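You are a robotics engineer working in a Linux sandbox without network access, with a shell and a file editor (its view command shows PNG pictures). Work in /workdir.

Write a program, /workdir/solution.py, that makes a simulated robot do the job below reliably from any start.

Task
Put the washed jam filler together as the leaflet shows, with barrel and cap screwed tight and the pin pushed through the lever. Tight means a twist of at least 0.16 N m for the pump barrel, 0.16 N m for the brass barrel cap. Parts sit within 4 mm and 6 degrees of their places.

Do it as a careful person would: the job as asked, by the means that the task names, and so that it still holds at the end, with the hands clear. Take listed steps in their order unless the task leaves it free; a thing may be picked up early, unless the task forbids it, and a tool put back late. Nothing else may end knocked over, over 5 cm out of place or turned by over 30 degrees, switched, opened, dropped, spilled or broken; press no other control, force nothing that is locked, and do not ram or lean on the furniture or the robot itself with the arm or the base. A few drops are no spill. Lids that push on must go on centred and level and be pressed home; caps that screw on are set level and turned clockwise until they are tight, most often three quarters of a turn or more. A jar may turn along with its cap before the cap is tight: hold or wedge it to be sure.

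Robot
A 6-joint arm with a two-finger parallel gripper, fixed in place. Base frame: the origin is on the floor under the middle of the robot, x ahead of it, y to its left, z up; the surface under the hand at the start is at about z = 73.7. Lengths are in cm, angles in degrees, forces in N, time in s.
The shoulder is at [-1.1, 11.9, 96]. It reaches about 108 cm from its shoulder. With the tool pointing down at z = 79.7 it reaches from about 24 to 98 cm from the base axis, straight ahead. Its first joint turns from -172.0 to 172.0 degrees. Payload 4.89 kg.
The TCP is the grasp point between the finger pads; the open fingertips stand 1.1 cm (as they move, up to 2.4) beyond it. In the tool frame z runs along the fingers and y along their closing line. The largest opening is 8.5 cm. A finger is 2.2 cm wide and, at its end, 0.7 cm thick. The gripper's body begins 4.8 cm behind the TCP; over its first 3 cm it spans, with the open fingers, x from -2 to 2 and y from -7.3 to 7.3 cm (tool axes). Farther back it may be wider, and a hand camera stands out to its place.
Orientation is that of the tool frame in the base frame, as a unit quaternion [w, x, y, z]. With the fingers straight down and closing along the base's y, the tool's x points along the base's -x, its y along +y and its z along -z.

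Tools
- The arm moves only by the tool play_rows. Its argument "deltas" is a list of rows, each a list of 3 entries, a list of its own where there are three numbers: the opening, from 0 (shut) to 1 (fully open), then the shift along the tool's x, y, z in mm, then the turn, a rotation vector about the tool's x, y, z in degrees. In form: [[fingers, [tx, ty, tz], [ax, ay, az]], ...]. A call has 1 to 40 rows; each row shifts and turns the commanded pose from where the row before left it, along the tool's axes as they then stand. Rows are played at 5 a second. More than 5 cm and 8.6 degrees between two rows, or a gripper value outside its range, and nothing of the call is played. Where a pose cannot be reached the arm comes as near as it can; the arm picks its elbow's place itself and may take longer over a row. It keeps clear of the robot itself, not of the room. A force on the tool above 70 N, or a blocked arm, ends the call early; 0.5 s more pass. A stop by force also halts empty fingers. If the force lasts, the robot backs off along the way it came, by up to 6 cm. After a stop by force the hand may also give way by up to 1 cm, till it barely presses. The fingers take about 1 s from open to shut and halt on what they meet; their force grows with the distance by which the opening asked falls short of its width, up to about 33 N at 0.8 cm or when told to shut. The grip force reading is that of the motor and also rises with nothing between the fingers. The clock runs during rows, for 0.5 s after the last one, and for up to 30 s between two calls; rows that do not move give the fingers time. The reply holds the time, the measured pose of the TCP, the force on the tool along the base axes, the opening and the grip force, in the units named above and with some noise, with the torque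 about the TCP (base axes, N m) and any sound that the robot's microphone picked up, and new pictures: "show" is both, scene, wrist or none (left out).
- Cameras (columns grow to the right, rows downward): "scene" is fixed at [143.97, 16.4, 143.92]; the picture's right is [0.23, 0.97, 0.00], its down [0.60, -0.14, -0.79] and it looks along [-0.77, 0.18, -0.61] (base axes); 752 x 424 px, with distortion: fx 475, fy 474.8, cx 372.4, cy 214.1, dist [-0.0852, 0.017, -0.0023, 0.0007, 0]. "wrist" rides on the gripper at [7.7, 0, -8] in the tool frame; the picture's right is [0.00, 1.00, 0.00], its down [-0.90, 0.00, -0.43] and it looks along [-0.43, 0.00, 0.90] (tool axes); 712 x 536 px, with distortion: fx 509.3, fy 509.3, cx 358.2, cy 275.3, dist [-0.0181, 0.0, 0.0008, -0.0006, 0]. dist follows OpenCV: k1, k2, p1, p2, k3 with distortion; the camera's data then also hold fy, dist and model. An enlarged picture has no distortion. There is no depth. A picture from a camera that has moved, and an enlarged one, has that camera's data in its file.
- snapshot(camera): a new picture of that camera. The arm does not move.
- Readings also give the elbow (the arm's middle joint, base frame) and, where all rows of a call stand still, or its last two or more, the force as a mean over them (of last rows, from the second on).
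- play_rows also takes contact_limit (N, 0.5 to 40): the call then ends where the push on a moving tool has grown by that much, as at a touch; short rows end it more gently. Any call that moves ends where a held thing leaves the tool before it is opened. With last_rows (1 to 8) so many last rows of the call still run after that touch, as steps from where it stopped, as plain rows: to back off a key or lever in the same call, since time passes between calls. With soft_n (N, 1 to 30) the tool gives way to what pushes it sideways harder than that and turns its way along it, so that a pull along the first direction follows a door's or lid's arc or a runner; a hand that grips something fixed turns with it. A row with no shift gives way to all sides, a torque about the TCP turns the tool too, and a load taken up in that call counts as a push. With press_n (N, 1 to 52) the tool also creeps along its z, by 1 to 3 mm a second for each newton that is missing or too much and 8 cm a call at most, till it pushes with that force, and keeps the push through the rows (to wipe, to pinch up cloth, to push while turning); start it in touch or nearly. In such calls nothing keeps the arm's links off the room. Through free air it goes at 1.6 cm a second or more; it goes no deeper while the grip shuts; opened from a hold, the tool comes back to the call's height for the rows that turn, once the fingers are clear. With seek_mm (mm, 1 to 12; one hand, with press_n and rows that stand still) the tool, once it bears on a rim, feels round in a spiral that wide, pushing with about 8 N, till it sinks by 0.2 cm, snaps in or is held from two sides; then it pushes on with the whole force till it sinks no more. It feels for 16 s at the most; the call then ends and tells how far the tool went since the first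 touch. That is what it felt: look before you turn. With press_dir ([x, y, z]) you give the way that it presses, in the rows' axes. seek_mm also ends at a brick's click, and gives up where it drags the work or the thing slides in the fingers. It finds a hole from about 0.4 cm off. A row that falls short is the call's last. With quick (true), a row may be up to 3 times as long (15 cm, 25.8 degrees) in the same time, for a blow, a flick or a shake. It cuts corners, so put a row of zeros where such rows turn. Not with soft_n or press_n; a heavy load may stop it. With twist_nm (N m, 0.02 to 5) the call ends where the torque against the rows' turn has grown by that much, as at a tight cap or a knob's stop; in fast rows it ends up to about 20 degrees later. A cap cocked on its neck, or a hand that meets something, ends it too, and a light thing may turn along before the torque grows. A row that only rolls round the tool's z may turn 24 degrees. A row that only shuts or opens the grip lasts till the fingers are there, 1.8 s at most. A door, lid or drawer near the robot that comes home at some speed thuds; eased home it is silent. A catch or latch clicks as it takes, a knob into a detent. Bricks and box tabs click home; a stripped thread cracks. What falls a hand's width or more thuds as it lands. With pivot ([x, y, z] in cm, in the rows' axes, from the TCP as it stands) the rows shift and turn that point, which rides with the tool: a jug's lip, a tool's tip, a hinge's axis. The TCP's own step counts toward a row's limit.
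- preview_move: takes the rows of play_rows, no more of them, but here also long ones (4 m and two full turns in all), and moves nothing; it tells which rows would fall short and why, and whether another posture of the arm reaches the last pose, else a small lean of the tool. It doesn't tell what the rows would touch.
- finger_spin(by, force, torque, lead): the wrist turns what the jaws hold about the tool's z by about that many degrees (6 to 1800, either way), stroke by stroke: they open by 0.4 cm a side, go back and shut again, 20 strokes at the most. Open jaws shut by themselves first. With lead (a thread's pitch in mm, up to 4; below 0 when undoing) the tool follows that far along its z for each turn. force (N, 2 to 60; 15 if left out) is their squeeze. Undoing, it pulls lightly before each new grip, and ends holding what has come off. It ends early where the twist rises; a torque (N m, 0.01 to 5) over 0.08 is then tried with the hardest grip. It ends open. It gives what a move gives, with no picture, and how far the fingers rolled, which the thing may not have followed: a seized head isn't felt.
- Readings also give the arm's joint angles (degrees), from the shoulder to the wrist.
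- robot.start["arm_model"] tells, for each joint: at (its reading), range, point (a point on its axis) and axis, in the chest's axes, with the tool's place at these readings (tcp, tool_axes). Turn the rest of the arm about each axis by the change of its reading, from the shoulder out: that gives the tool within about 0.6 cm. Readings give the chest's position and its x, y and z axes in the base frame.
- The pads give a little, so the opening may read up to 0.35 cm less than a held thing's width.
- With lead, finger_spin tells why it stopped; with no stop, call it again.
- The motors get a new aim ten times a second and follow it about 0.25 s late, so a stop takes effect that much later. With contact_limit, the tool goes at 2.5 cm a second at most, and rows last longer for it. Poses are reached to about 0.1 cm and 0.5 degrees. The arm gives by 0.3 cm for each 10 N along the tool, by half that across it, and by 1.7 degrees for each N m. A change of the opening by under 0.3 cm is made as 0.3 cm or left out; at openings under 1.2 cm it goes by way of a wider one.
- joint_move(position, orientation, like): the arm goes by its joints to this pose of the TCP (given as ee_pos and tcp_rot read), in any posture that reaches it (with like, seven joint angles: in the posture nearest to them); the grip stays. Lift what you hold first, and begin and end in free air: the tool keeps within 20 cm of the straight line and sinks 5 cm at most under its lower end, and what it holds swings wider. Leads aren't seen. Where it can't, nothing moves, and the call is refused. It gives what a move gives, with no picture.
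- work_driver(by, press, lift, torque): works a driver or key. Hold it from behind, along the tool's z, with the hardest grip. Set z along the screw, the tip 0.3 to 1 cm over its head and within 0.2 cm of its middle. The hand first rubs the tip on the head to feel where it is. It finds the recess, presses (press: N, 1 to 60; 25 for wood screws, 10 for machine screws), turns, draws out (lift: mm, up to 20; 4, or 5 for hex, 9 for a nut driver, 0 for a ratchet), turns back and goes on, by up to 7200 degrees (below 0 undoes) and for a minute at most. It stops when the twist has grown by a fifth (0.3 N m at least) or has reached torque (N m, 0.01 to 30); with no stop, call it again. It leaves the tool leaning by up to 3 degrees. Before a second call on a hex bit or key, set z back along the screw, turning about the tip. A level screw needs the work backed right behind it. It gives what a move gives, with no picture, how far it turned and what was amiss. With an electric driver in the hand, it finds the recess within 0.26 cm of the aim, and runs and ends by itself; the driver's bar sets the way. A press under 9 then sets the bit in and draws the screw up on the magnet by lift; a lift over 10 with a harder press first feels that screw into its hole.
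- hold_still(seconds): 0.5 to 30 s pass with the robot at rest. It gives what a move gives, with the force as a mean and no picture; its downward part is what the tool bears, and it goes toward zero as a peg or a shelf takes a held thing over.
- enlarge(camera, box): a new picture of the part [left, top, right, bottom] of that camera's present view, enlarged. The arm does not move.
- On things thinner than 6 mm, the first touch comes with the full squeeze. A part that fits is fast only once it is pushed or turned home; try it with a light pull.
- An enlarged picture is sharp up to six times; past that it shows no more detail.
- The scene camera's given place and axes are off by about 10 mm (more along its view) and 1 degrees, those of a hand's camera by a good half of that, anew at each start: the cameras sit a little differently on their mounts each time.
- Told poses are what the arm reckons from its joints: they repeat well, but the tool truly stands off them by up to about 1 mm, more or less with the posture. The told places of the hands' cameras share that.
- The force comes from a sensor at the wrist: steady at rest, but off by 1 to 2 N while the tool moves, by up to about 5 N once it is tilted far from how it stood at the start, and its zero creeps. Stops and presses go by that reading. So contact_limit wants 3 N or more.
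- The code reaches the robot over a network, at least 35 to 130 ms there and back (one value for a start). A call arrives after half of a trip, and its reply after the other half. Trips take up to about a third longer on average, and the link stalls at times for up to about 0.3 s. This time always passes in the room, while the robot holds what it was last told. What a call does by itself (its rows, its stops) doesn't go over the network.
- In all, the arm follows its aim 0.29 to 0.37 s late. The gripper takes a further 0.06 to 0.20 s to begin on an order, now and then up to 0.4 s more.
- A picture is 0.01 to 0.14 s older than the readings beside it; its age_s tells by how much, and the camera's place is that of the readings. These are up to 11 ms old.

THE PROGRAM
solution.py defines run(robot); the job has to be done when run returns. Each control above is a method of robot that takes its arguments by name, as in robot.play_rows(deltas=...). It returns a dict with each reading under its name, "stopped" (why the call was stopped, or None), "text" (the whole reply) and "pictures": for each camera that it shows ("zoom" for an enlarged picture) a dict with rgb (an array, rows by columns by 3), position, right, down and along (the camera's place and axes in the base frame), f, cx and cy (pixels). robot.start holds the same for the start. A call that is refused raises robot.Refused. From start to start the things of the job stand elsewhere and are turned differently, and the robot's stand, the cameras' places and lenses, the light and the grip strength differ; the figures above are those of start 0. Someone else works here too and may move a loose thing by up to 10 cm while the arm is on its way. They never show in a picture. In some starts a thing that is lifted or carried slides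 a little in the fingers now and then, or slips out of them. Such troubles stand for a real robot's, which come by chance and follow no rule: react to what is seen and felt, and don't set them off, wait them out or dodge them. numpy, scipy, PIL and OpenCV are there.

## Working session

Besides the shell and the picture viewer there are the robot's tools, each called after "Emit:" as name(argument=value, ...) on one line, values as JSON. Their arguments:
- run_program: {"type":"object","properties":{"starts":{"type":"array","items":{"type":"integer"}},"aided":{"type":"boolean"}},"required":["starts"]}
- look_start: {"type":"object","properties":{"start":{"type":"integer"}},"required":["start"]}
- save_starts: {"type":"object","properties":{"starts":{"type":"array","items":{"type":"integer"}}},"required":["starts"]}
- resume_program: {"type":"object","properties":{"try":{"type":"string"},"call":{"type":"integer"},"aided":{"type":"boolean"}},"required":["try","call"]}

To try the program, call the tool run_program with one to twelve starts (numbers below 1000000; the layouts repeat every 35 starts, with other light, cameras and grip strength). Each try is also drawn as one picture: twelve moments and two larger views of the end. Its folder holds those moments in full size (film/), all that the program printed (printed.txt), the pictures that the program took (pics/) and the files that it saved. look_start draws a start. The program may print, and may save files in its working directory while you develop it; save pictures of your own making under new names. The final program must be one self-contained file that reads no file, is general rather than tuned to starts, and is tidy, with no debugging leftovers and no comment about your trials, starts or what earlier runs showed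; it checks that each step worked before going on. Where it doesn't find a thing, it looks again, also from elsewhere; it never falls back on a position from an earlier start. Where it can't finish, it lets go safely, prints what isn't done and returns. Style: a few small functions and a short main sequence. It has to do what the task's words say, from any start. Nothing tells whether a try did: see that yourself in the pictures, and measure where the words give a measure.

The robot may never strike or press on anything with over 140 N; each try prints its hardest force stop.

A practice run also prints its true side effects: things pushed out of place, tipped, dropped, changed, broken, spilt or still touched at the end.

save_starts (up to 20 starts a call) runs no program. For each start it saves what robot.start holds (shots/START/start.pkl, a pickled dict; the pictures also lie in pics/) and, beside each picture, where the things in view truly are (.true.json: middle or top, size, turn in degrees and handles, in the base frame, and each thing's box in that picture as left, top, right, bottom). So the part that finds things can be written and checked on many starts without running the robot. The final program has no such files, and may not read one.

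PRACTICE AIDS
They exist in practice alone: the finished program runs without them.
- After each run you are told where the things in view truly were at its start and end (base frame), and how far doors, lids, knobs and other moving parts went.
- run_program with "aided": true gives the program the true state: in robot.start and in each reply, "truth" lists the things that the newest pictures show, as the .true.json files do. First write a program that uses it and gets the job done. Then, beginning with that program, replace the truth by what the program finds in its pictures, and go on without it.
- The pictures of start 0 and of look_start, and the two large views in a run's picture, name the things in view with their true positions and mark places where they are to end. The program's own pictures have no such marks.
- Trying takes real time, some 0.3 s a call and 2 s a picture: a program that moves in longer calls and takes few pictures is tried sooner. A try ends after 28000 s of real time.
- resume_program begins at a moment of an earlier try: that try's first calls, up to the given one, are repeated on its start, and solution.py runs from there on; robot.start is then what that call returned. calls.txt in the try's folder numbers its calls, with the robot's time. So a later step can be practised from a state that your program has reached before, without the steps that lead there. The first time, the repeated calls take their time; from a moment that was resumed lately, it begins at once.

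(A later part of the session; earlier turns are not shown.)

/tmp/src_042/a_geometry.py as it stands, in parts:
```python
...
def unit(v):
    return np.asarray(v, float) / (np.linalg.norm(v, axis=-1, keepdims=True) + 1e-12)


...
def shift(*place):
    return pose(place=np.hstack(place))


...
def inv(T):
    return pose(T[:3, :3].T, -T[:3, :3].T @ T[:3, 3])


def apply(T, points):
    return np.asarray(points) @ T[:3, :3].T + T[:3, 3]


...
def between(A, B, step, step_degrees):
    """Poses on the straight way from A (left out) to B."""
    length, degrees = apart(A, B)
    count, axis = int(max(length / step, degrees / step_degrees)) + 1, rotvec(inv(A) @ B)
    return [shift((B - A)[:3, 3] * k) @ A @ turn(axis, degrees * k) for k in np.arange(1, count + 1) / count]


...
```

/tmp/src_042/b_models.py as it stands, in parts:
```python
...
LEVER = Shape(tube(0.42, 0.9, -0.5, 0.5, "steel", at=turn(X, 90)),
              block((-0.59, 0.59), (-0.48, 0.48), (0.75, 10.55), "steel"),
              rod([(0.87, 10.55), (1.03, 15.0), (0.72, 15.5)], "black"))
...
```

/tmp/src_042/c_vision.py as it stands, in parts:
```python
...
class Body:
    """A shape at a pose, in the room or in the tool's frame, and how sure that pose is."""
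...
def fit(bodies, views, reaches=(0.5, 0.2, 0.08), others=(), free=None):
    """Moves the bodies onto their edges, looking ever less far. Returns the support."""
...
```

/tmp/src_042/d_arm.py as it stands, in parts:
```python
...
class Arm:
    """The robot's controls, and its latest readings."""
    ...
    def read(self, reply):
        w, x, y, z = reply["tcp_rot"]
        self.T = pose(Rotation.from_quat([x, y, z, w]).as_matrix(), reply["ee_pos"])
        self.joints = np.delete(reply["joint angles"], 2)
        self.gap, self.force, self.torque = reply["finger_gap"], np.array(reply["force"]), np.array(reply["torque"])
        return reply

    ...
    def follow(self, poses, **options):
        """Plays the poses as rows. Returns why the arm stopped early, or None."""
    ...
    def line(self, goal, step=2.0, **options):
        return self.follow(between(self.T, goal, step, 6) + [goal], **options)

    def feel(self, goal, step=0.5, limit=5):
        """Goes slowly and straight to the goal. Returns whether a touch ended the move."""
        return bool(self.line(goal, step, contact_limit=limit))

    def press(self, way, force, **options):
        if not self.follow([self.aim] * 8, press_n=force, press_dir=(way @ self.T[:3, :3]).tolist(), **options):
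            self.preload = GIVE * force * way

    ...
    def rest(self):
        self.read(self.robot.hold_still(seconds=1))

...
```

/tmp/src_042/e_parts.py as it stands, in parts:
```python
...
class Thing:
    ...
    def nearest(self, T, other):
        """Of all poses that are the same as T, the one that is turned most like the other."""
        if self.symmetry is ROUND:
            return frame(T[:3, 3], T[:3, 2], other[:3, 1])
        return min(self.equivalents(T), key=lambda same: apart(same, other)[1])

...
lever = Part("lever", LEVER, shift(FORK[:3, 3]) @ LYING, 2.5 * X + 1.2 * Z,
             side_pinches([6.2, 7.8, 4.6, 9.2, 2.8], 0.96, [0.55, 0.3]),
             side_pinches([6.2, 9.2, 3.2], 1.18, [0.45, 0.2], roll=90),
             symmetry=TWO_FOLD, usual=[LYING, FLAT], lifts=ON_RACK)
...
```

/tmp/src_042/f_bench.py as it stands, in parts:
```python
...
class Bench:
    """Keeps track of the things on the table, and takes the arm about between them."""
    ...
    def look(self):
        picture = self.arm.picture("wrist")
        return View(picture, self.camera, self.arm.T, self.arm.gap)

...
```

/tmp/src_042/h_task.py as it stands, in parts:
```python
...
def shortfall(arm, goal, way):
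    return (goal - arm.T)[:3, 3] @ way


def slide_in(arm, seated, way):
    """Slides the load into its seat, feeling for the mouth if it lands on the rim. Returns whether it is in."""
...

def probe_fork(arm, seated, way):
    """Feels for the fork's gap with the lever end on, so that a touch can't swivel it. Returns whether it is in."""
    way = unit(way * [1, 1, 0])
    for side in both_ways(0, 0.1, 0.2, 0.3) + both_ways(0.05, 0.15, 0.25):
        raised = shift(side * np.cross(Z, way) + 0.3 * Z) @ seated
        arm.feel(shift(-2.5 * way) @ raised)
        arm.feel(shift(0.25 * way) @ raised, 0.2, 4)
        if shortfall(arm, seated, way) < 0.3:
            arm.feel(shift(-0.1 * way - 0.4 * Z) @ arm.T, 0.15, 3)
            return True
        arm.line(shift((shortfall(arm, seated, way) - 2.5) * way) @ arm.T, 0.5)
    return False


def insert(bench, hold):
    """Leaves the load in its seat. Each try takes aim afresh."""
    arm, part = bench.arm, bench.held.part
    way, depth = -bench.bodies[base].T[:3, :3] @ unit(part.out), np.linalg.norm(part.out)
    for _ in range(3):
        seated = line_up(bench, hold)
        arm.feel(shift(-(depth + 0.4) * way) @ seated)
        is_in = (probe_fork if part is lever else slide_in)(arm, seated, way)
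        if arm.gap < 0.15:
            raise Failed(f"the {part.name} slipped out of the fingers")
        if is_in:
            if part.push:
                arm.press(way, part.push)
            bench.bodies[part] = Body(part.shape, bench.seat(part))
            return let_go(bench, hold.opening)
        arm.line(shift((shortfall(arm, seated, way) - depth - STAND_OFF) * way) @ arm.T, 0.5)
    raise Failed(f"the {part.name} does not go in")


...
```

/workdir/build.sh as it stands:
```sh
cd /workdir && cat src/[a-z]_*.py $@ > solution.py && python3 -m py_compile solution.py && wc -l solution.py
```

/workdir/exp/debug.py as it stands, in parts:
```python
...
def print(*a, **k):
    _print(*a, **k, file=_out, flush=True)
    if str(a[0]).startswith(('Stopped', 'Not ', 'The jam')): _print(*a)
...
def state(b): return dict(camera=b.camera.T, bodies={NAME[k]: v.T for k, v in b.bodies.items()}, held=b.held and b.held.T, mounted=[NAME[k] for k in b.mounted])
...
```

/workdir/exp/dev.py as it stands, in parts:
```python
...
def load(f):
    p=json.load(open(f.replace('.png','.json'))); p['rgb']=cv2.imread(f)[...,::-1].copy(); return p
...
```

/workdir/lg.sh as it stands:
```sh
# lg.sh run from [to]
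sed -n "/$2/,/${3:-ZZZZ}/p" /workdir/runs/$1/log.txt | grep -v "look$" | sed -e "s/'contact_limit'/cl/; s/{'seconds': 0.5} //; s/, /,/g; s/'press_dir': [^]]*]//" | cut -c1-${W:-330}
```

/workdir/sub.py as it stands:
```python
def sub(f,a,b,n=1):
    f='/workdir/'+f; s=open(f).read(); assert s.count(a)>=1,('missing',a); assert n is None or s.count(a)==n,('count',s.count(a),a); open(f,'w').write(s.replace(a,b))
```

```bash
cd /workdir && grep -m1 " camera" runs/042_start1024/log.txt; W=130 ./lg.sh 042_start1024 "== lever" "== pin" | sed -n 1,112p
```

```text
 camera [ 0.08  0.84 -0.86] [-0.16 -0.14 -0.43] hand [-0.06 -0.01  0.01] base [19.55 77.54 74.15] z[ 0. -0.  1.] x[-1.    0.04  0.  ] [0.83, 0.66, 0.76, 0.78, 0.8]
== lever after call 378
  #379 t914 play6  p[54.54,75.88,91.14] F[-0.8,-0.9,1.9] M[0.09,-0.11,-0.03] g8.51/0.1 
  #381 t918 play15  p[45.77,75.87,91.07] F[-0.9,-0.5,1.4] M[0.02,-0.08,0.01] g8.51/0.1 
 fit lever 0.80 [50.26 79.52 75.04] z[-0.98 -0.22  0.01] [380,382]   [0.47] 3s
 plan 2.3s cost 2.9 open 3.0 tilt 9 q[  50.   68.   39.  113.   82. -142.] cost 1.4 open 3.0 tilt 0 q[  70.   44.   60.  104.   90
  #383 t925 play3  p[45.78,75.87,91.06] F[-0.85,-0.44,1.42] M[0.02,-0.08,0.0] g2.97/0.1 
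  #384 t930 play22  p[50.16,78.34,81.99] F[-0.9,-0.7,1.8] M[0.07,-0.1,-0.02] g2.97/0.1 
 fit lever 0.71 [50.55 79.55 75.09] z[-0.97 -0.24  0.06] [385] True 
  #386 t934 play11 {cl: 5} p[50.03,79.16,77.0] F[0.1,-0.8,1.7] M[0.06,0.03,-0.01] g2.97/0.0 
 fit lever 0.74 [50.27 79.53 75.02] z[-0.97 -0.24  0.05] [387] True 
  #388 t936 play3  p[50.04,79.15,77.01] F[-0.1,-1.08,2.04] M[0.08,0.0,-0.04] g0.99/28.2 
  #389 t938 play8 {cl: 15} p[50.08,79.16,80.01] F[-0.8,-0.2,0.0] M[-0.02,-0.06,-0.04] g0.99/28.2 
   held 1.01 [ 0.06 -0.   -0.05] [-0.1 -0.4 -0.2] loose 0.82 [ 0.04 -0.    0.05] [-0.1 -2.7 -0.2] 0.4s
  #391 t947 play35  p[15.64,77.71,94.86] F[-1.0,-0.8,0.6] M[0.07,-0.11,0.01] g0.99/27.9 
   held 0.97 [-0.02 -0.03 -0.05] [ 0.  -0.3 -0.4] loose 0.80 [-0.05 -0.03  0.09] [ 0.1 -3.1 -0.6] 0.4s
   base 0.87 moved [-0.01  0.01  0.03]
  #393 t949 play3 {cl: 5} p[16.43,77.65,94.58] F[-1.2,-0.7,0.6] M[0.06,-0.13,-0.02] g0.99/27.5 
  #394 t950 play4 {cl: 5} p[16.7,77.64,93.47] F[-0.8,0.0,0.7] M[-0.04,-0.07,0.01] g0.99/27.8 
  #395 t952 play15 {cl: 4} p[17.31,77.58,93.46] F[-1.9,-0.3,0.5] M[0.02,-0.15,0.0] g0.99/27.5 stopped in row 6: the force on the t
  #396 t954 play3  p[16.73,77.61,93.45] F[-1.3,-0.9,0.4] M[0.11,-0.12,0.01] g0.99/28.5 
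  #397 t955 play2 {cl: 5} p[16.8,77.71,93.5] F[-1.2,-0.7,0.4] M[0.08,-0.13,0.0] g0.99/27.8 
  #398 t956 play15 {cl: 4} p[17.3,77.68,93.48] F[-1.8,-0.4,0.7] M[0.08,-0.07,0.02] g0.99/28.3 stopped in row 6: the force on the t
  #399 t958 play3  p[16.79,77.68,93.47] F[-0.2,-0.3,0.5] M[0.01,0.02,0.01] g0.99/27.8 
  #400 t959 play2 {cl: 5} p[16.74,77.59,93.45] F[-0.3,-0.4,0.4] M[0.04,0.01,-0.01] g0.99/27.3 
  #401 t961 play15 {cl: 4} p[17.32,77.51,93.5] F[-2.0,-0.1,1.0] M[0.03,-0.11,0.0] g0.99/27.6 stopped in row 6: the force on the to
  #402 t962 play3  p[16.75,77.56,93.49] F[-0.7,-0.9,0.3] M[0.11,-0.08,-0.02] g0.99/27.2 
  #403 t963 play2 {cl: 5} p[16.75,77.87,93.44] F[-0.4,-0.7,0.3] M[0.09,-0.03,-0.01] g0.99/27.6 
  #404 t965 play15 {cl: 4} p[17.3,77.8,93.47] F[-1.9,-0.2,0.5] M[0.01,-0.12,0.01] g0.99/27.8 stopped in row 6: the force on the to
  #405 t966 play3  p[16.79,77.84,93.47] F[-0.6,-0.5,0.2] M[0.05,-0.06,0.0] g0.99/27.7 
  #406 t968 play2 {cl: 5} p[16.71,77.38,93.48] F[-0.7,-0.2,0.0] M[0.01,-0.07,0.0] g0.99/27.5 
  #407 t969 play15 {cl: 4} p[17.3,77.33,93.49] F[-1.8,-0.3,0.4] M[0.01,-0.13,0.0] g0.99/27.9 stopped in row 6: the force on the to
  #408 t971 play3  p[16.74,77.44,93.42] F[-0.7,-0.6,0.2] M[0.07,-0.06,-0.02] g0.99/27.5 
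  #409 t972 play2 {cl: 5} p[16.76,77.28,93.5] F[-0.4,-0.5,0.5] M[0.03,-0.03,-0.01] g0.99/27.3 
  #410 t974 play15 {cl: 4} p[17.3,77.27,93.51] F[-2.2,-0.1,0.7] M[0.01,-0.12,0.02] g0.99/28.2 stopped in row 6: the force on the t
  #411 t975 play3  p[16.78,77.24,93.52] F[-0.8,-0.4,0.0] M[0.02,-0.06,-0.01] g0.99/28.1 
  #412 t976 play3 {cl: 5} p[16.79,77.93,93.4] F[-0.6,-0.2,0.1] M[0.0,-0.07,0.01] g0.99/28.0 
  #413 t978 play15 {cl: 4} p[17.35,77.91,93.48] F[-1.4,-0.3,0.4] M[-0.01,-0.11,-0.02] g0.99/28.1 stopped in row 6: the force on th
  #414 t980 play3  p[16.77,77.98,93.44] F[-0.1,-0.2,0.4] M[0.0,0.04,0.0] g0.99/27.6 
  #415 t981 play2 {cl: 5} p[16.76,77.57,93.5] F[-0.9,-0.2,0.3] M[0.02,-0.09,-0.01] g0.99/27.6 
  #416 t983 play15 {cl: 4} p[17.33,77.52,93.5] F[-2.0,-0.4,0.4] M[0.01,-0.1,-0.03] g0.99/27.8 stopped in row 6: the force on the t
  #417 t984 play3  p[16.74,77.56,93.43] F[-0.6,-0.3,0.4] M[0.0,-0.06,-0.02] g0.99/27.7 
  #418 t985 play2 {cl: 5} p[16.73,77.69,93.48] F[-0.6,-0.2,-0.4] M[0.0,-0.05,-0.01] g0.99/27.6 
  #419 t987 play15 {cl: 4} p[17.32,77.63,93.52] F[-1.9,-0.3,0.8] M[0.04,-0.13,-0.01] g0.99/28.0 stopped in row 6: the force on the
  #420 t988 play3  p[16.76,77.68,93.54] F[-0.5,-0.4,0.3] M[0.04,-0.03,0.0] g0.99/28.0 
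  #421 t990 play2 {cl: 5} p[16.73,77.42,93.45] F[-0.5,-0.8,0.4] M[0.08,-0.03,0.0] g0.99/27.7 
  #422 t991 play15 {cl: 4} p[17.32,77.47,93.44] F[-1.9,0.0,0.2] M[0.02,-0.07,-0.01] g0.99/28.1 stopped in row 6: the force on the 
  #423 t993 play3  p[16.77,77.48,93.5] F[-0.7,-0.4,0.2] M[0.04,-0.06,-0.01] g0.99/27.9 
  #424 t994 play2 {cl: 5} p[16.75,77.78,93.44] F[-1.0,-0.5,0.2] M[0.04,-0.1,-0.01] g0.99/28.0 
  #425 t996 play15 {cl: 4} p[17.31,77.73,93.48] F[-2.1,-0.2,0.9] M[0.0,-0.14,0.01] g0.99/28.0 stopped in row 6: the force on the t
  #426 t997 play3  p[16.77,77.79,93.47] F[-0.7,-0.8,0.0] M[0.08,-0.08,-0.01] g0.99/28.2 
  #427 t998 play2 {cl: 5} p[16.75,77.37,93.39] F[-0.7,-0.5,0.1] M[0.04,-0.06,-0.01] g0.99/27.9 
  #428 t1000 play15 {cl: 4} p[17.31,77.3,93.43] F[-2.0,-0.1,0.1] M[0.02,-0.07,0.0] g0.99/27.9 stopped in row 6: the force on the t
  #429 t1001 play3  p[16.71,77.36,93.44] F[-0.7,-0.8,-0.2] M[0.09,-0.06,0.0] g0.99/28.0 
  #430 t1003 play3 {cl: 5} p[16.83,77.83,93.42] F[-0.7,-0.5,0.0] M[0.02,-0.08,-0.02] g0.99/28.0 
  #431 t1004 play15 {cl: 4} p[17.35,77.94,93.5] F[-1.9,-0.1,0.8] M[0.0,-0.14,0.0] g0.99/27.8 stopped in row 6: the force on the to
  #432 t1006 play3  p[16.73,77.88,93.48] F[-0.8,-0.5,0.5] M[0.06,-0.07,0.0] g0.99/27.8 
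  #433 t1008 play5  p[15.33,77.94,94.09] F[-0.9,-0.3,0.1] M[0.02,-0.1,-0.02] g0.99/27.7 
  #434 t1010 play6  p[15.71,77.7,94.87] F[-0.8,-0.4,0.2] M[0.02,-0.07,0.01] g0.99/28.0 
   held 0.96 [-0.02  0.    0.01] [ 0.1 -0.  -0.1] loose 0.79 [-0.04 -0.01  0.12] [ 0.1 -2.1 -0.1] 0.4s
   base 0.87 moved [ 0.   -0.    0.03]
  #436 t1012 play3 {cl: 5} p[16.45,77.66,94.59] F[-0.8,-0.1,0.6] M[0.0,-0.08,0.0] g0.99/27.5 
  #437 t1013 play4 {cl: 5} p[16.74,77.59,93.44] F[-0.8,-0.4,0.6] M[0.04,-0.07,0.0] g0.99/27.6 
  #438 t1015 play15 {cl: 4} p[17.32,77.56,93.49] F[-1.6,-0.5,0.4] M[0.02,-0.05,-0.02] g0.99/27.5 stopped in row 6: the force on th
  #439 t1016 play3  p[16.83,77.53,93.52] F[-0.6,-0.1,0.4] M[-0.01,-0.04,0.01] g0.99/28.1 
  #440 t1018 play2 {cl: 5} p[16.75,77.72,93.42] F[-0.8,-0.4,0.2] M[0.02,-0.07,-0.01] g0.99/27.8 
  #441 t1019 play15 {cl: 4} p[17.32,77.71,93.48] F[-2.1,-0.2,0.9] M[0.01,-0.11,0.01] g0.99/27.8 stopped in row 6: the force on the
  #442 t1021 play3  p[16.81,77.71,93.47] F[-0.8,-0.8,0.1] M[0.1,-0.07,-0.01] g0.99/27.7 
  #443 t1022 play2 {cl: 5} p[16.82,77.59,93.46] F[-0.4,-0.2,0.7] M[0.01,-0.02,-0.01] g0.99/27.9 
  #444 t1024 play15 {cl: 4} p[17.33,77.55,93.49] F[-1.5,-0.3,0.9] M[0.03,-0.09,0.0] g0.99/27.8 stopped in row 6: the force on the 
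  #445 t1025 play3  p[16.82,77.54,93.5] F[-0.6,-0.2,0.5] M[0.0,-0.05,0.0] g0.99/27.5 
  #446 t1026 play2 {cl: 5} p[16.74,77.85,93.45] F[-1.0,-0.4,0.3] M[0.03,-0.11,0.0] g0.99/28.4 
  #447 t1028 play15 {cl: 4} p[17.33,77.81,93.5] F[-1.6,-0.1,0.8] M[0.01,-0.07,-0.01] g0.99/27.5 stopped in row 6: the force on the
  #448 t1030 play3  p[16.79,77.8,93.51] F[-0.6,-0.6,0.6] M[0.06,-0.05,0.0] g0.99/27.5 
  #449 t1031 play2 {cl: 5} p[16.73,77.46,93.49] F[-0.8,-0.4,-0.3] M[0.03,-0.08,-0.01] g0.99/27.9 
  #450 t1032 play15 {cl: 4} p[17.32,77.42,93.46] F[-2.1,-0.7,0.6] M[0.06,-0.08,-0.01] g0.99/27.3 stopped in row 6: the force on th
  #451 t1034 play3  p[16.75,77.46,93.45] F[-0.6,-0.1,0.4] M[-0.02,-0.04,-0.01] g0.99/27.3 
  #452 t1035 play2 {cl: 5} p[16.76,77.33,93.54] F[-0.7,-0.3,0.2] M[0.02,-0.06,0.0] g0.99/28.1 
  #453 t1037 play15 {cl: 4} p[17.28,77.3,93.41] F[-1.9,0.2,-0.6] M[-0.04,0.08,-0.02] g0.99/27.4 stopped in row 6: the force on the
  #454 t1038 play3  p[16.88,77.3,93.47] F[-0.7,-0.3,0.5] M[0.01,-0.05,-0.01] g0.99/28.1 
  #455 t1039 play3 {cl: 5} p[16.64,77.91,93.44] F[-0.9,-0.5,0.3] M[0.04,-0.09,-0.01] g0.99/28.1 
  #456 t1041 play16 {cl: 4} p[17.34,77.9,93.55] F[-2.1,-0.9,1.0] M[0.08,-0.15,-0.04] g0.99/28.1 stopped in row 7: the force on the
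  #457 t1043 play3  p[16.82,77.97,93.55] F[-1.1,-0.5,0.3] M[0.03,-0.11,-0.02] g0.99/28.0 
  #458 t1044 play2 {cl: 5} p[16.74,77.55,93.41] F[-0.7,-0.1,0.4] M[-0.02,-0.05,-0.02] g0.99/27.8 
  #459 t1046 play15 {cl: 4} p[17.3,77.51,93.44] F[-2.3,0.2,1.0] M[-0.05,-0.15,-0.02] g0.99/27.8 stopped in row 6: the force on the
  #460 t1047 play3  p[16.81,77.5,93.42] F[-0.8,0.1,0.7] M[-0.04,-0.07,-0.01] g0.99/27.7 
  #461 t1048 play2 {cl: 5} p[16.72,77.74,93.48] F[-1.0,0.2,0.9] M[-0.07,-0.09,-0.02] g0.99/27.6 
  #462 t1052 play16 {cl: 4} p[19.41,77.6,93.57] F[-4.5,-0.5,0.3] M[0.02,-0.03,-0.01] g0.99/27.8 
  #463 t1053 play4 {cl: 3} p[19.4,77.59,93.45] F[-1.5,0.1,0.5] M[-0.03,-0.03,-0.01] g0.99/27.8 stopped in row 4: the force on the 
  #464 t1055 play3  p[19.42,77.62,93.51] F[-0.55,-0.11,1.35] M[0.01,-0.06,-0.01] g2.9/0.1 
  #465 t1057 play8  p[19.33,77.59,98.47] F[-0.9,-0.3,1.8] M[0.01,-0.11,-0.01] g2.9/0.1 
  #466 t1060 play7  p[30.17,69.7,110.29] F[-0.4,-0.3,2.0] M[-0.03,-0.04,-0.03] g2.9/0.1 
  #467 t1062 play3  p[30.16,69.69,110.31] F[-0.42,-0.38,1.9] M[-0.01,-0.05,-0.03] g8.48/0.1 
  #469 t1066 play15  p[10.93,69.77,110.13] F[-0.6,-0.2,2.1] M[-0.02,-0.04,-0.02] g8.48/0.0 
  #471 t1069 play8  p[16.66,55.7,102.82] F[-1.4,-0.2,2.0] M[-0.14,-0.08,-0.13] g8.48/0.0 
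 review [468,470,472] base 0.80/0.07 lever 0.82/0.77 lever 0.58/0.35 lever 0.54/0.46 lever 0.49/0.35 lever 0.41/0.18
== pin after call 472
```

```bash
cd /workdir && cat > exp/mk_lever.py <<'E'
import pickle,sys,numpy as np
L=[e for e in pickle.load(open(f'runs/{sys.argv[1]}/log.pkl','rb')) if e['n']==int(sys.argv[2])][0]
R=lambda T: np.round(T,6).tolist()
open('exp/state.py','w').write(f"\nCAM,HELD,BASE_T=map(np.array,({R(L['camera'])},{R(L['held'])},{R(L['bodies']['base'])}))\n")
E
python3 exp/mk_lever.py 042_start1024 392
cat > exp/x_lever.py <<'E'

def by_seek(arm, seated, way):
    return slide_in(arm, shift(0.3 * Z) @ seated, way)

def by_sweep(arm, seated, way):
    across = np.cross(Z, way)
    arm.feel(shift(0.3 * Z + 0.25 * way) @ seated, 0.2, 4)
    for side in [1] * 2 + [-1] * 6 + [1] * 8:
        if shortfall(arm, seated, way) < 1.7:
            arm.feel(shift((shortfall(arm, seated, way) + 0.25) * way) @ arm.T, 0.2, 5)
            break
        arm.follow(between(arm.T, shift(0.1 * side * across) @ arm.T, 0.015, 1), press_n=4, press_dir=(way @ arm.T[:3, :3]).tolist())
    return shortfall(arm, seated, way) < 0.3

def _run(robot):
    robot.start = robot.play_rows(deltas=[[0, [0, 0, 0], [0, 0, 0]]], show='both')
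    arm = Arm(robot); arm.opening = 0; b = Bench(arm); b.camera.T = CAM
    home = lever.nearest(BASE_T @ lever.seat, arm.T @ HELD) @ inv(HELD); way = -BASE_T[:3, 0]; across = np.cross(Z, way); up = arm.T
    for method in (by_sweep, by_seek):
      for d in (0, 0.25, -0.2, -0.1, 0.35):
        seated = shift(d * across) @ home
        arm.feel(shift(-2.5 * way + 0.3 * Z) @ seated)
        n = robot.n; r = method(arm, seated, way); arm.rest()
        e = (arm.T - home)[:3, 3]
        print(f'RESULT {method.__name__} {d} {r} calls {robot.n - n} across {e @ across:.2f} along {e @ way:.2f} z {e[2]:.2f} F {arm.force @ way:.1f} {arm.force @ across:.1f} {arm.force[2]:.1f}')
        arm.line(shift((-2.9 - e @ way) * way) @ arm.T, 0.5); arm.line(up, 0.5)
        s = Body(LEVER, HELD, (0.4, 0.08, 0.4, 0.3, 8, 0.3), True); sc = fit([s], [b.look()], (0.5, 0.25, 0.12, 0.06))
        print('RESULT   eye moved', (s.T - HELD)[:3, 3], 'end', apply(s.T, 10.5 * Z) - apply(HELD, 10.5 * Z), f'{sc:.2f}')
E
./build.sh exp/debug.py exp/state.py exp/x_lever.py
```

```text
2042 solution.py
```

Emit:
resume_program(try="042_start1024", call=392)

```text
start 1024: the program ran to its end; ended at 1180 s after 120 calls; force stops 0; side effects: jf lever is still touched; picture: runs/044_start1024/film.png
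truly, at the start (base frame, cm): jam filler base middle [21.5, 77.7, 83.2], turned 178.0 degrees; black drip pan middle [-18.9, 81.4, 74.9], turned 70.0 degrees; filling nozzle middle [38.4, 83.6, 75.8], turned 118.0 degrees; red valve middle [6.9, 84.2, 75.6], turned 88.0 degrees; pump spring middle [-2.0, 86.4, 75.8], turned -85.0 degrees; white piston middle [4.2, 66.2, 76.9], turned -115.0 degrees; pump lever middle [50.3, 79.5, 75.0], turned -167.0 degrees; pivot pin middle [48.0, 84.5, 75.4], turned 82.0 degrees; jam hopper middle [37.3, 69.1, 80.5], turned -179.0 degrees; orange hopper lid middle [56.7, 61.2, 75.7], turned -121.0 degrees; pump barrel middle [5.1, 77.0, 76.5], turned 120.0 degrees; brass barrel cap middle [-4.9, 73.3, 74.9], turned 119.0 degrees
truly, at the end (base frame, cm): jam filler base middle [21.5, 77.7, 83.2], turned 178.0 degrees; black drip pan middle [19.9, 87.5, 76.1], turned -2.0 degrees; filling nozzle middle [19.8, 85.8, 78.5], turned 180.0 degrees; white piston middle [19.5, 77.5, 87.7], turned -123.0 degrees; pump lever middle [15.9, 77.7, 93.0], turned 178.0 degrees; pivot pin middle [48.0, 84.5, 75.4], turned 82.0 degrees; jam hopper middle [37.3, 69.1, 80.5], turned -179.0 degrees; orange hopper lid middle [56.7, 61.2, 75.7], turned -121.0 degrees; pump barrel middle [19.5, 77.5, 83.6], turned 142.0 degrees; brass barrel cap middle [19.5, 77.5, 86.9], turned 86.0 degrees; green hopper stand middle [37.3, 69.1, 74.7], turned -179.0 degrees; green drying rack middle [45.0, 88.2, 75.4], turned -170.0 degrees; jam filler leaflet middle [-8.8, 49.2, 87.3], turned -179.0 degrees
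```

```bash
cd /workdir && grep "RESULT\|Error" runs/044_start1024/log.txt | cut -c1-200; grep -v "^ *base" runs/044_start1024/log.txt | sed -n 1,48p | sed "s/'press_dir': \[[^]]*\]//; s/'contact_limit'/cl/" | cut -c1-150
```

```text
RESULT by_sweep 0 True calls 3 across 0.01 along 0.16 z 0.34 F -8.1 -1.4 0.7
RESULT   eye moved [-0.04 -0.05  0.36] end [-0.03  0.01 -0.05] 0.80
RESULT by_sweep 0.25 False calls 18 across 0.55 along -1.90 z 0.35 F -3.6 -1.7 1.1
RESULT   eye moved [-0.1  -0.05  0.37] end [-0.1   0.02  0.02] 0.82
RESULT by_sweep -0.2 False calls 18 across 0.06 along -1.53 z 0.30 F -0.8 -0.5 0.2
RESULT   eye moved [-0.06 -0.08  0.3 ] end [-0.06 -0.04  0.23] 0.79
RESULT by_sweep -0.1 True calls 5 across 0.02 along 0.18 z 0.35 F -3.6 -0.8 1.6
RESULT   eye moved [-0.06 -0.05  0.38] end [-0.05  0.01 -0.01] 0.82
RESULT by_sweep 0.35 False calls 18 across 0.64 along -1.89 z 0.34 F -3.9 -0.9 1.8
RESULT   eye moved [-0.07 -0.03  0.33] end [-0.06  0.03 -0.  ] 0.80
RESULT by_seek 0 True calls 2 across -0.03 along 0.20 z 0.30 F -3.4 0.2 1.3
RESULT   eye moved [-0.07 -0.11  0.34] end [-0.06 -0.02 -0.  ] 0.79
RESULT by_seek 0.25 False calls 7 across 0.57 along -0.31 z 0.64 F -2.7 0.5 4.0
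RESULT   eye moved [-0.17 -0.04 -0.55] end [-0.14  0.03  0.36] 0.79
RESULT by_seek -0.2 True calls 4 across -0.26 along -0.13 z 0.40 F -1.0 0.3 2.4
RESULT   eye moved [ 0.09 -0.09 -1.06] end [ 0.19 -0.    0.43] 0.78
RESULT by_seek -0.1 True calls 2 across -0.09 along 0.23 z 0.26 F -0.7 -0.0 0.3
RESULT   eye moved [ 0.15 -0.08 -1.09] end [0.25 0.01 0.41] 0.80
RESULT by_seek 0.35 True calls 2 across 0.34 along 0.18 z 0.42 F -0.2 -0.2 2.2
RESULT   eye moved [ 0.14 -0.11 -1.16] end [ 0.24 -0.03  0.38] 0.78
  #1 t948 play1  p[15.65, 77.72, 94.87] F[-0.98, -0.74, 0.6] M[0.05, -0.08, 0.0] g0.99/28.1 
  #2 t950 play5 {cl: 5} p[16.75, 77.62, 93.46] F[-1.0, -0.6, 0.5] M[0.05, -0.1, -0.01] g0.99/27.7 
  #3 t953 play15 {cl: 4} p[19.39, 77.55, 93.53] F[-4.3, -1.4, 0.9] M[0.02, -0.11, -0.09] g0.99/28.1 
  #4 t954 play2 {cl: 5} p[19.39, 77.54, 93.53] F[-8.2, -1.1, 0.4] M[0.0, 0.0, -0.07] g0.99/27.8 
  #5 t956 hold0 {'seconds': 1} p[19.39, 77.55, 93.53] F[-8.01, -1.25, 0.61] M[0.0, 0.0, -0.07] g0.99/28.2 
RESULT by_sweep 0 True calls 3 across 0.01 along 0.16 z 0.34 F -8.1 -1.4 0.7
  #6 t958 play8  p[16.55, 77.64, 93.48] F[-0.3, -0.1, 0.1] M[0.01, 0.01, 0.0] g0.99/28.2 
  #7 t960 play5  p[15.69, 77.72, 94.91] F[-0.7, -0.5, 0.3] M[0.04, -0.06, 0.0] g0.99/27.8 
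  #8 look
RESULT   eye moved [-0.04 -0.05  0.36] end [-0.03  0.01 -0.05] 0.80
  #9 t962 play5 {cl: 5} p[16.74, 77.88, 93.43] F[-0.9, -0.5, 0.4] M[0.04, -0.1, 0.0] g0.99/27.8 
  #10 t964 play15 {cl: 4} p[17.32, 77.85, 93.45] F[-1.7, -0.4, 0.3] M[0.08, -0.11, 0.0] g0.99/27.7 stopped in row 6: the force on the tool changed by 
  #11 t966 play7 {'press_n': 4, } p[17.32, 77.94, 93.48] F[-4.9, -1.4, 0.6] M[0.05, -0.06, -0.08] g0.99/27.8 
  #12 t968 play7 {'press_n': 4, } p[17.31, 78.01, 93.48] F[-3.3, -1.0, 0.7] M[0.02, -0.08, -0.08] g0.99/27.9 
  #13 t970 play7 {'press_n': 4, } p[17.31, 77.96, 93.49] F[-3.2, 0.8, 0.6] M[0.02, -0.03, 0.06] g0.99/28.1 
  #14 t972 play7 {'press_n': 4, } p[17.32, 77.9, 93.5] F[-5.0, 0.2, 1.3] M[-0.06, -0.09, -0.01] g0.99/27.4 
  #15 t975 play7 {'press_n': 4, } p[17.33, 77.83, 93.47] F[-3.3, 1.0, 1.1] M[0.0, -0.11, 0.09] g0.99/27.2 
  #16 t977 play7 {'press_n': 4, } p[17.33, 77.78, 93.45] F[-3.4, 1.0, 1.1] M[0.0, -0.12, 0.07] g0.99/28.0 
  #17 t979 play7 {'press_n': 4, } p[17.32, 77.7, 93.46] F[-4.0, 0.5, 0.7] M[-0.01, 0.05, 0.04] g0.99/28.1 
  #18 t981 play7 {'press_n': 4, } p[17.32, 77.61, 93.44] F[-2.9, 0.9, 1.3] M[0.01, -0.01, 0.09] g0.99/28.0 
  #19 t983 play7 {'press_n': 4, } p[17.33, 77.64, 93.47] F[-4.6, -0.2, 0.7] M[0.0, -0.02, -0.01] g0.99/27.7 
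  #20 t986 play7 {'press_n': 4, } p[17.31, 77.69, 93.45] F[-3.3, -1.2, 1.2] M[0.02, -0.09, -0.08] g0.99/27.5 
  #21 t988 play7 {'press_n': 4, } p[17.32, 77.77, 93.49] F[-3.1, -0.9, 0.6] M[0.02, -0.04, -0.04] g0.99/28.0 
  #22 t990 play7 {'press_n': 4, } p[17.35, 77.86, 93.5] F[-3.7, -1.1, 1.0] M[-0.01, -0.07, -0.07] g0.99/27.6 
  #23 t992 play7 {'press_n': 4, } p[17.35, 77.91, 93.56] F[-5.4, -1.3, 0.7] M[0.0, -0.03, -0.08] g0.99/27.5 
  #24 t994 play7 {'press_n': 4, } p[17.33, 78.0, 93.51] F[-4.1, -1.6, 1.7] M[0.06, -0.1, -0.08] g0.99/27.3 
  #25 t996 play7 {'press_n': 4, } p[17.37, 78.07, 93.52] F[-3.6, -1.6, 1.0] M[0.06, -0.06, -0.08] g0.99/27.9 
  #26 t998 play7 {'press_n': 4, } p[17.36, 78.17, 93.54] F[-3.6, -1.6, 1.0] M[0.07, -0.09, -0.07] g0.99/27.7 
  #27 t1000 hold0 {'seconds': 1} p[17.36, 78.17, 93.54] F[-3.6, -1.55, 1.11] M[0.08, -0.12, -0.06] g0.99/27.5 
RESULT by_sweep 0.25 False calls 18 across 0.55 along -1.90 z 0.35 F -3.6 -1.7 1.1
  #28 t1002 play4  p[16.49, 78.18, 93.49] F[-0.5, -0.6, 0.4] M[0.06, -0.02, -0.01] g0.99/27.6 
  #29 t1003 play5  p[15.69, 77.73, 94.88] F[-0.1, -0.1, 0.2] M[0.0, 0.02, -0.03] g0.99/28.2 
  #30 look
RESULT   eye moved [-0.1  -0.05  0.37] end [-0.1   0.02  0.02] 0.82
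  #31 t1005 play5 {cl: 5} p[16.6, 77.41, 93.47] F[-0.7, -0.3, 1.0] M[0.0, -0.06, 0.0] g0.99/28.2 
  #32 t1007 play16 {cl: 4} p[17.31, 77.4, 93.48] F[-2.0, -0.2, 0.9] M[0.0, -0.13, -0.02] g0.99/28.1 stopped in row 7: the force on the tool changed by
  #33 t1009 play7 {'press_n': 4, } p[17.31, 77.47, 93.46] F[-4.6, -0.5, 0.7] M[0.01, -0.02, -0.06] g0.99/27.6 
  #34 t1011 play7 {'press_n': 4, } p[17.32, 77.56, 93.43] F[-3.3, -1.2, 1.6] M[0.02, -0.11, -0.1] g0.99/27.6 
  #35 t1014 play7 {'press_n': 4, } p[17.32, 77.53, 93.47] F[-4.5, -0.1, 0.5] M[0.04, 0.0, -0.01] g0.99/28.2 
  #36 t1016 play7 {'press_n': 4, } p[17.32, 77.46, 93.44] F[-3.3, 0.7, 1.2] M[0.04, -0.08, 0.05] g0.99/27.6 
  #37 t1018 play7 {'press_n': 4, } p[17.32, 77.42, 93.46] F[-3.4, 0.7, 1.1] M[0.0, -0.11, 0.05] g0.99/27.8 
  #38 t1020 play7 {'press_n': 4, } p[17.3, 77.3, 93.46] F[-2.9, 0.4, 1.0] M[0.06, 0.01, 0.05] g0.99/27.5 
  #39 t1022 play7 {'press_n': 4, } p[17.31, 77.24, 93.48] F[-4.6, 1.2, 0.9] M[0.04, 0.01, 0.08] g0.99/27.7 
  #40 t1024 play7 {'press_n': 4, } p[17.32, 77.16, 93.5] F[-4.9, 0.3, 0.9] M[0.0, -0.02, 0.0] g0.99/28.0 
  #41 t1026 play7 {'press_n': 4, } p[17.31, 77.22, 93.47] F[-3.4, -1.2, 1.0] M[0.0, -0.05, -0.08] g0.99/27.6 
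  #42 t1029 play7 {'press_n': 4, } p[17.31, 77.27, 93.47] F[-3.4, -1.1, 1.2] M[-0.02, -0.04, -0.09] g0.99/27.9 
  #43 t1031 play7 {'press_n': 4, } p[17.33, 77.36, 93.49] F[-3.3, -1.5, 1.2] M[0.01, -0.05, -0.1] g0.99/28.0 
  #44 t1033 play7 {'press_n': 4, } p[17.33, 77.39, 93.48] F[-4.7, -0.9, 1.8] M[-0.01, -0.04, -0.08] g0.99/28.1 
```

```bash
cd /workdir && python3 - <<'E'
from sub import sub
s=open('src/h_task.py').read()
old=s[s.index('def probe_fork'):s.index('def insert(')]
new='''def enter_fork(arm, seated, way):
    """Feels across the fork for its gap with the lever end on, so that the push can't swivel it. Returns whether it is in."""
    way = unit(way * [1, 1, 0])
    across = np.cross(Z, way)
    arm.feel(shift(0.3 * Z - 2.5 * way) @ seated)
    for side in 0.15 * np.array([0, 1, 2, 0, -1, -2, -3, 0, 2, 3]):
        arm.press(way, 4, (side + shortfall(arm, seated, across)) * across)
        arm.feel(shift((shortfall(arm, seated, way) + 0.5) * way) @ arm.T, 0.2, 4)
        if shortfall(arm, seated, way) < 0.3:
            arm.feel(shift(-0.05 * way - 0.4 * Z) @ arm.T, 0.15, 3)
            return True
    return False


'''
sub('src/h_task.py',old,new)
sub('src/h_task.py','(probe_fork if part','(enter_fork if part')
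sub('src/d_arm.py','''    def press(self, way, force, **options):
        if not self.follow([self.aim] * 8, press_n''','''    def press(self, way, force, slide=0 * Z, **options):
        poses = [shift(share * slide) @ self.aim for share in np.arange(1, 9) / 8]
        if not self.follow(poses, press_n''')
E
cat > exp/x_lever.py <<'E'

def _run(robot):
    robot.start = robot.play_rows(deltas=[[0, [0, 0, 0], [0, 0, 0]]], show='both')
    arm = Arm(robot); arm.opening = 0; b = Bench(arm); b.camera.T = CAM
    home = lever.nearest(BASE_T @ lever.seat, arm.T @ HELD) @ inv(HELD); way = -BASE_T[:3, 0]; across = np.cross(Z, way); up = arm.T
    for d in (0, 0.25, -0.2, -0.1, 0.33, 0.1, -0.33, 0.17, -0.05, 0.05):
        seated = shift(d * across) @ home
        n = robot.n; r = enter_fork(arm, seated, way); arm.rest()
        e = (arm.T - home)[:3, 3]
        print(f'RESULT {d} {r} calls {robot.n - n} across {e @ across:.2f} along {e @ way:.2f} z {e[2]:.2f} F {arm.force @ way:.1f} {arm.force @ across:.1f} {arm.force[2]:.1f}')
        arm.line(shift(0.3 * Z) @ arm.T, 0.5)
        arm.line(shift((-2.9 - e @ way) * way) @ arm.T, 0.5); arm.line(up, 0.5)
        s = Body(LEVER, HELD, (0.4, 0.08, 0.4, 0.3, 8, 0.3), True); sc = fit([s], [b.look()], (0.5, 0.25, 0.12, 0.06))
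        print('RESULT   eye moved', (s.T - HELD)[:3, 3], 'end', apply(s.T, 10.5 * Z) - apply(HELD, 10.5 * Z), f'{sc:.2f}')
E
./build.sh exp/debug.py exp/state.py exp/x_lever.py
```

```text
2029 solution.py
```

Emit:
resume_program(try="042_start1024", call=392)

```text
start 1024: the program ran to its end; ended at 1251 s after 169 calls; force stops 0; side effects: jf lever is still touched; picture: runs/045_start1024/film.png
truly, at the start (base frame, cm): jam filler base middle [21.5, 77.7, 83.2], turned 178.0 degrees; black drip pan middle [-18.9, 81.4, 74.9], turned 70.0 degrees; filling nozzle middle [38.4, 83.6, 75.8], turned 118.0 degrees; red valve middle [6.9, 84.2, 75.6], turned 88.0 degrees; pump spring middle [-2.0, 86.4, 75.8], turned -85.0 degrees; white piston middle [4.2, 66.2, 76.9], turned -115.0 degrees; pump lever middle [50.3, 79.5, 75.0], turned -167.0 degrees; pivot pin middle [48.0, 84.5, 75.4], turned 82.0 degrees; jam hopper middle [37.3, 69.1, 80.5], turned -179.0 degrees; orange hopper lid middle [56.7, 61.2, 75.7], turned -121.0 degrees; pump barrel middle [5.1, 77.0, 76.5], turned 120.0 degrees; brass barrel cap middle [-4.9, 73.3, 74.9], turned 119.0 degrees
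truly, at the end (base frame, cm): jam filler base middle [21.5, 77.7, 83.2], turned 178.0 degrees; black drip pan middle [19.9, 87.5, 76.1], turned -2.0 degrees; filling nozzle middle [19.8, 85.8, 78.5], turned 180.0 degrees; white piston middle [19.5, 77.5, 87.7], turned -123.0 degrees; pump lever middle [16.1, 77.6, 92.9], turned 178.0 degrees; pivot pin middle [48.0, 84.5, 75.4], turned 82.0 degrees; jam hopper middle [37.3, 69.1, 80.5], turned -179.0 degrees; orange hopper lid middle [56.7, 61.2, 75.7], turned -121.0 degrees; pump barrel middle [19.5, 77.5, 83.6], turned 142.0 degrees; brass barrel cap middle [19.5, 77.5, 86.9], turned 86.0 degrees; green hopper stand middle [37.3, 69.1, 74.7], turned -179.0 degrees; green drying rack middle [45.0, 88.2, 75.4], turned -170.0 degrees; jam filler leaflet middle [-8.8, 49.2, 87.3], turned -179.0 degrees
```

```bash
cd /workdir && grep "RESULT\|Error" runs/045_start1024/log.txt | cut -c1-200; grep -v "^ *base" runs/045_start1024/log.txt | sed -n 1,48p | sed "s/'press_dir': \[[^]]*\]//; s/'contact_limit'/cl/" | cut -c1-130
```

```text
RESULT 0 True calls 13 across -0.14 along 0.11 z 0.06 F -2.3 0.4 3.0
RESULT   eye moved [-0.04 -0.09  0.28] end [-0.04 -0.01 -0.06] 0.79
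RESULT 0.25 True calls 17 across -0.12 along 0.12 z 0.02 F -2.5 0.2 2.5
RESULT   eye moved [-0.06 -0.08  0.25] end [-0.06 -0.01  0.27] 0.78
RESULT -0.2 True calls 5 across -0.13 along 0.13 z 0.07 F -1.0 0.1 1.0
RESULT   eye moved [-0.07 -0.11  0.35] end [-0.06 -0.04  0.  ] 0.82
RESULT -0.1 True calls 7 across 0.04 along 0.15 z 0.23 F -0.6 -0.1 0.2
RESULT   eye moved [-0.06 -0.06  0.3 ] end [-0.06  0.01  0.03] 0.79
RESULT 0.33 True calls 17 across -0.10 along 0.14 z 0.00 F -3.2 0.3 2.2
RESULT   eye moved [-0.06 -0.11  0.25] end [-0.06 -0.02  0.03] 0.80
RESULT 0.1 True calls 15 across -0.18 along 0.12 z -0.01 F -0.6 0.3 2.0
RESULT   eye moved [-0.08 -0.08  0.22] end [-0.08 -0.01  0.03] 0.79
RESULT -0.33 True calls 9 across -0.01 along 0.17 z -0.02 F -2.9 -0.3 1.5
RESULT   eye moved [-0.08 -0.09  0.24] end [-0.08 -0.03  0.05] 0.79
RESULT 0.17 True calls 19 across 0.03 along 0.14 z -0.05 F -2.9 -0.6 1.4
RESULT   eye moved [-0.09 -0.09  0.21] end [-0.08 -0.02  0.04] 0.80
RESULT -0.05 True calls 13 across -0.14 along 0.19 z 0.22 F -0.8 0.3 0.3
RESULT   eye moved [-0.07 -0.11  0.15] end [-0.07 -0.05  0.06] 0.79
RESULT 0.05 True calls 13 across -0.03 along 0.25 z 0.15 F -0.7 -0.5 0.1
RESULT   eye moved [-0.11 -0.09  0.06] end [-0.11 -0.02  0.08] 0.79
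  #1 t948 play1  p[15.65, 77.72, 94.87] F[-0.98, -0.74, 0.6] M[0.05, -0.08, 0.0] g0.99/27.6 
  #2 t950 play5 {cl: 5} p[16.76, 77.64, 93.49] F[-1.0, -0.6, 0.5] M[0.05, -0.1, -0.01] g0.99/27.4 
  #3 t952 play8 {'press_n': 4, } p[17.24, 77.61, 93.53] F[-0.92, -0.48, 0.39] M[0.02, -0.08, -0.01] g0.99/27.8 
  #4 t953 play14 {cl: 4} p[17.31, 77.61, 93.51] F[-2.3, -0.6, 0.6] M[0.1, -0.14, 0.0] g0.99/28.2 stopped in row 5: the force on th
  #5 t956 play8 {'press_n': 4, } p[17.32, 77.81, 93.51] F[-5.0, -2.0, 1.6] M[0.05, -0.09, -0.12] g0.99/27.3 
  #6 t957 play14 {cl: 4} p[17.32, 77.8, 93.5] F[-2.3, -0.3, 0.6] M[-0.03, -0.08, -0.05] g0.99/27.5 stopped in row 4: the force on 
  #7 t960 play8 {'press_n': 4, } p[17.34, 77.85, 93.54] F[-4.9, -1.1, 1.1] M[0.0, -0.06, -0.09] g0.99/27.9 
  #8 t961 play14 {cl: 4} p[17.34, 77.85, 93.54] F[-2.0, -0.5, 0.2] M[-0.02, 0.0, -0.03] g0.99/28.1 stopped in row 5: the force on 
  #9 t964 play8 {'press_n': 4, } p[17.32, 77.61, 93.54] F[-4.4, 1.1, 1.4] M[0.04, -0.01, 0.11] g0.99/28.0 
  #10 t965 play14 {cl: 4} p[17.32, 77.62, 93.55] F[-1.6, -0.2, 0.9] M[0.03, -0.07, 0.0] g0.99/28.0 stopped in row 4: the force on 
  #11 t967 play8 {'press_n': 4, } p[17.86, 77.45, 93.54] F[-1.4, 2.0, 0.0] M[0.05, -0.05, 0.19] g0.99/27.5 
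  #12 t970 play11 {cl: 4} p[19.38, 77.4, 93.52] F[-2.1, -0.2, 1.1] M[0.04, -0.17, 0.0] g0.99/27.6 stopped in row 11: the force on 
  #13 t972 play4 {cl: 3} p[19.33, 77.4, 93.25] F[-2.4, 0.3, 3.1] M[-0.02, -0.31, 0.01] g0.99/27.7 
  #14 t973 hold0 {'seconds': 1} p[19.34, 77.4, 93.25] F[-2.36, 0.25, 3.08] M[-0.04, -0.31, 0.02] g0.99/27.7 
RESULT 0 True calls 13 across -0.14 along 0.11 z 0.06 F -2.3 0.4 3.0
  #15 t974 play2  p[19.36, 77.42, 93.41] F[-0.5, 0.0, 0.0] M[0.0, -0.04, 0.01] g0.99/27.8 
  #16 t977 play8  p[16.34, 77.51, 93.42] F[-0.5, -0.4, 0.1] M[0.03, -0.06, -0.02] g0.99/27.5 
  #17 t979 play5  p[15.66, 77.77, 94.86] F[-0.5, -0.5, -0.2] M[0.05, -0.07, -0.02] g0.99/28.0 
  #18 look
RESULT   eye moved [-0.04 -0.09  0.28] end [-0.04 -0.01 -0.06] 0.79
  #19 t981 play5 {cl: 5} p[16.76, 77.9, 93.48] F[-0.9, -0.4, 0.2] M[0.03, -0.1, 0.0] g0.99/27.9 
  #20 t983 play8 {'press_n': 4, } p[17.2, 77.85, 93.5] F[-1.1, -0.44, 0.1] M[0.04, -0.13, 0.0] g0.99/27.8 
  #21 t984 play14 {cl: 4} p[17.33, 77.82, 93.48] F[-1.7, -0.4, 0.3] M[0.02, -0.03, -0.01] g0.99/27.3 stopped in row 5: the force o
  #22 t987 play8 {'press_n': 4, } p[17.37, 77.94, 93.57] F[-4.7, -1.3, 0.8] M[0.01, -0.03, -0.11] g0.99/28.2 
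  #23 t988 play13 {cl: 4} p[17.38, 77.96, 93.58] F[-2.2, -0.6, -0.1] M[0.03, -0.04, -0.04] g0.99/28.0 stopped in row 4: the force 
  #24 t991 play8 {'press_n': 4, } p[17.37, 78.23, 93.6] F[-5.0, -2.0, 1.3] M[0.06, -0.09, -0.13] g0.99/27.2 
  #25 t992 play13 {cl: 4} p[17.37, 78.22, 93.58] F[-1.8, -1.3, 0.8] M[0.1, -0.08, -0.04] g0.99/27.9 stopped in row 4: the force on
  #26 t994 play8 {'press_n': 4, } p[17.37, 77.94, 93.55] F[-3.3, 0.6, 1.0] M[0.05, -0.1, 0.07] g0.99/28.4 
  #27 t996 play13 {cl: 4} p[17.36, 77.92, 93.54] F[-2.3, 0.1, 1.0] M[0.06, -0.1, 0.03] g0.99/28.1 stopped in row 4: the force on t
  #28 t998 play8 {'press_n': 4, } p[17.35, 77.68, 93.51] F[-5.2, 1.3, 1.6] M[0.02, -0.11, 0.12] g0.99/27.5 
  #29 t999 play13 {cl: 4} p[17.34, 77.69, 93.5] F[-2.4, 0.2, 0.6] M[0.02, -0.14, 0.04] g0.99/28.1 stopped in row 4: the force on t
  #30 t1002 play8 {'press_n': 4, } p[17.34, 77.58, 93.55] F[-3.9, 0.9, 0.6] M[0.02, -0.08, 0.09] g0.99/27.6 
  #31 t1003 play13 {cl: 4} p[17.42, 77.52, 93.56] F[-1.2, -0.6, 0.3] M[0.05, -0.13, -0.01] g0.99/28.4 stopped in row 4: the force 
  #32 t1005 play8 {'press_n': 4, } p[17.78, 77.46, 93.47] F[-0.9, 0.1, 0.3] M[0.0, -0.07, 0.03] g0.99/27.7 
  #33 t1008 play11 {cl: 4} p[19.37, 77.37, 93.49] F[-1.7, 0.8, 1.3] M[-0.02, -0.14, 0.04] g0.99/27.8 stopped in row 11: the force 
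  #34 t1010 play4 {cl: 3} p[19.35, 77.42, 93.21] F[-2.5, 0.2, 2.6] M[-0.02, -0.17, 0.04] g0.99/27.7 
  #35 t1012 hold0 {'seconds': 1} p[19.35, 77.42, 93.21] F[-2.58, 0.28, 2.48] M[0.0, -0.17, 0.04] g0.99/27.6 
RESULT 0.25 True calls 17 across -0.12 along 0.12 z 0.02 F -2.5 0.2 2.5
  #36 t1013 play2  p[19.33, 77.43, 93.42] F[-0.7, -0.2, 0.1] M[0.05, -0.08, 0.02] g0.99/28.0 
  #37 t1015 play8  p[16.34, 77.42, 93.36] F[-0.2, -0.6, 0.3] M[0.08, -0.01, -0.01] g0.99/28.2 
  #38 t1017 play5  p[15.62, 77.78, 94.93] F[-0.9, -0.2, 0.2] M[0.01, -0.1, -0.01] g0.99/27.7 
  #39 look
RESULT   eye moved [-0.06 -0.08  0.25] end [-0.06 -0.01  0.27] 0.78
  #40 t1019 play5 {cl: 5} p[16.77, 77.37, 93.49] F[-1.0, -0.4, 0.4] M[0.01, -0.1, -0.01] g0.99/27.6 
  #41 t1021 play8 {'press_n': 4, } p[17.34, 77.49, 93.43] F[-1.0, -0.5, 0.2] M[0.04, -0.1, 0.01] g0.99/27.7 
  #42 t1024 play13 {cl: 4} p[19.4, 77.41, 93.53] F[-1.7, -0.3, 0.6] M[0.01, -0.11, -0.01] g0.99/27.8 stopped in row 13: the force 
  #43 t1026 play4 {cl: 3} p[19.36, 77.4, 93.26] F[-1.2, 0.3, 1.5] M[-0.05, -0.18, 0.0] g0.99/27.2 stopped in row 4: the force on t
  #44 t1028 hold0 {'seconds': 1} p[19.36, 77.41, 93.26] F[-1.12, 0.0, 1.28] M[-0.03, -0.14, 0.01] g0.99/28.1 
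```

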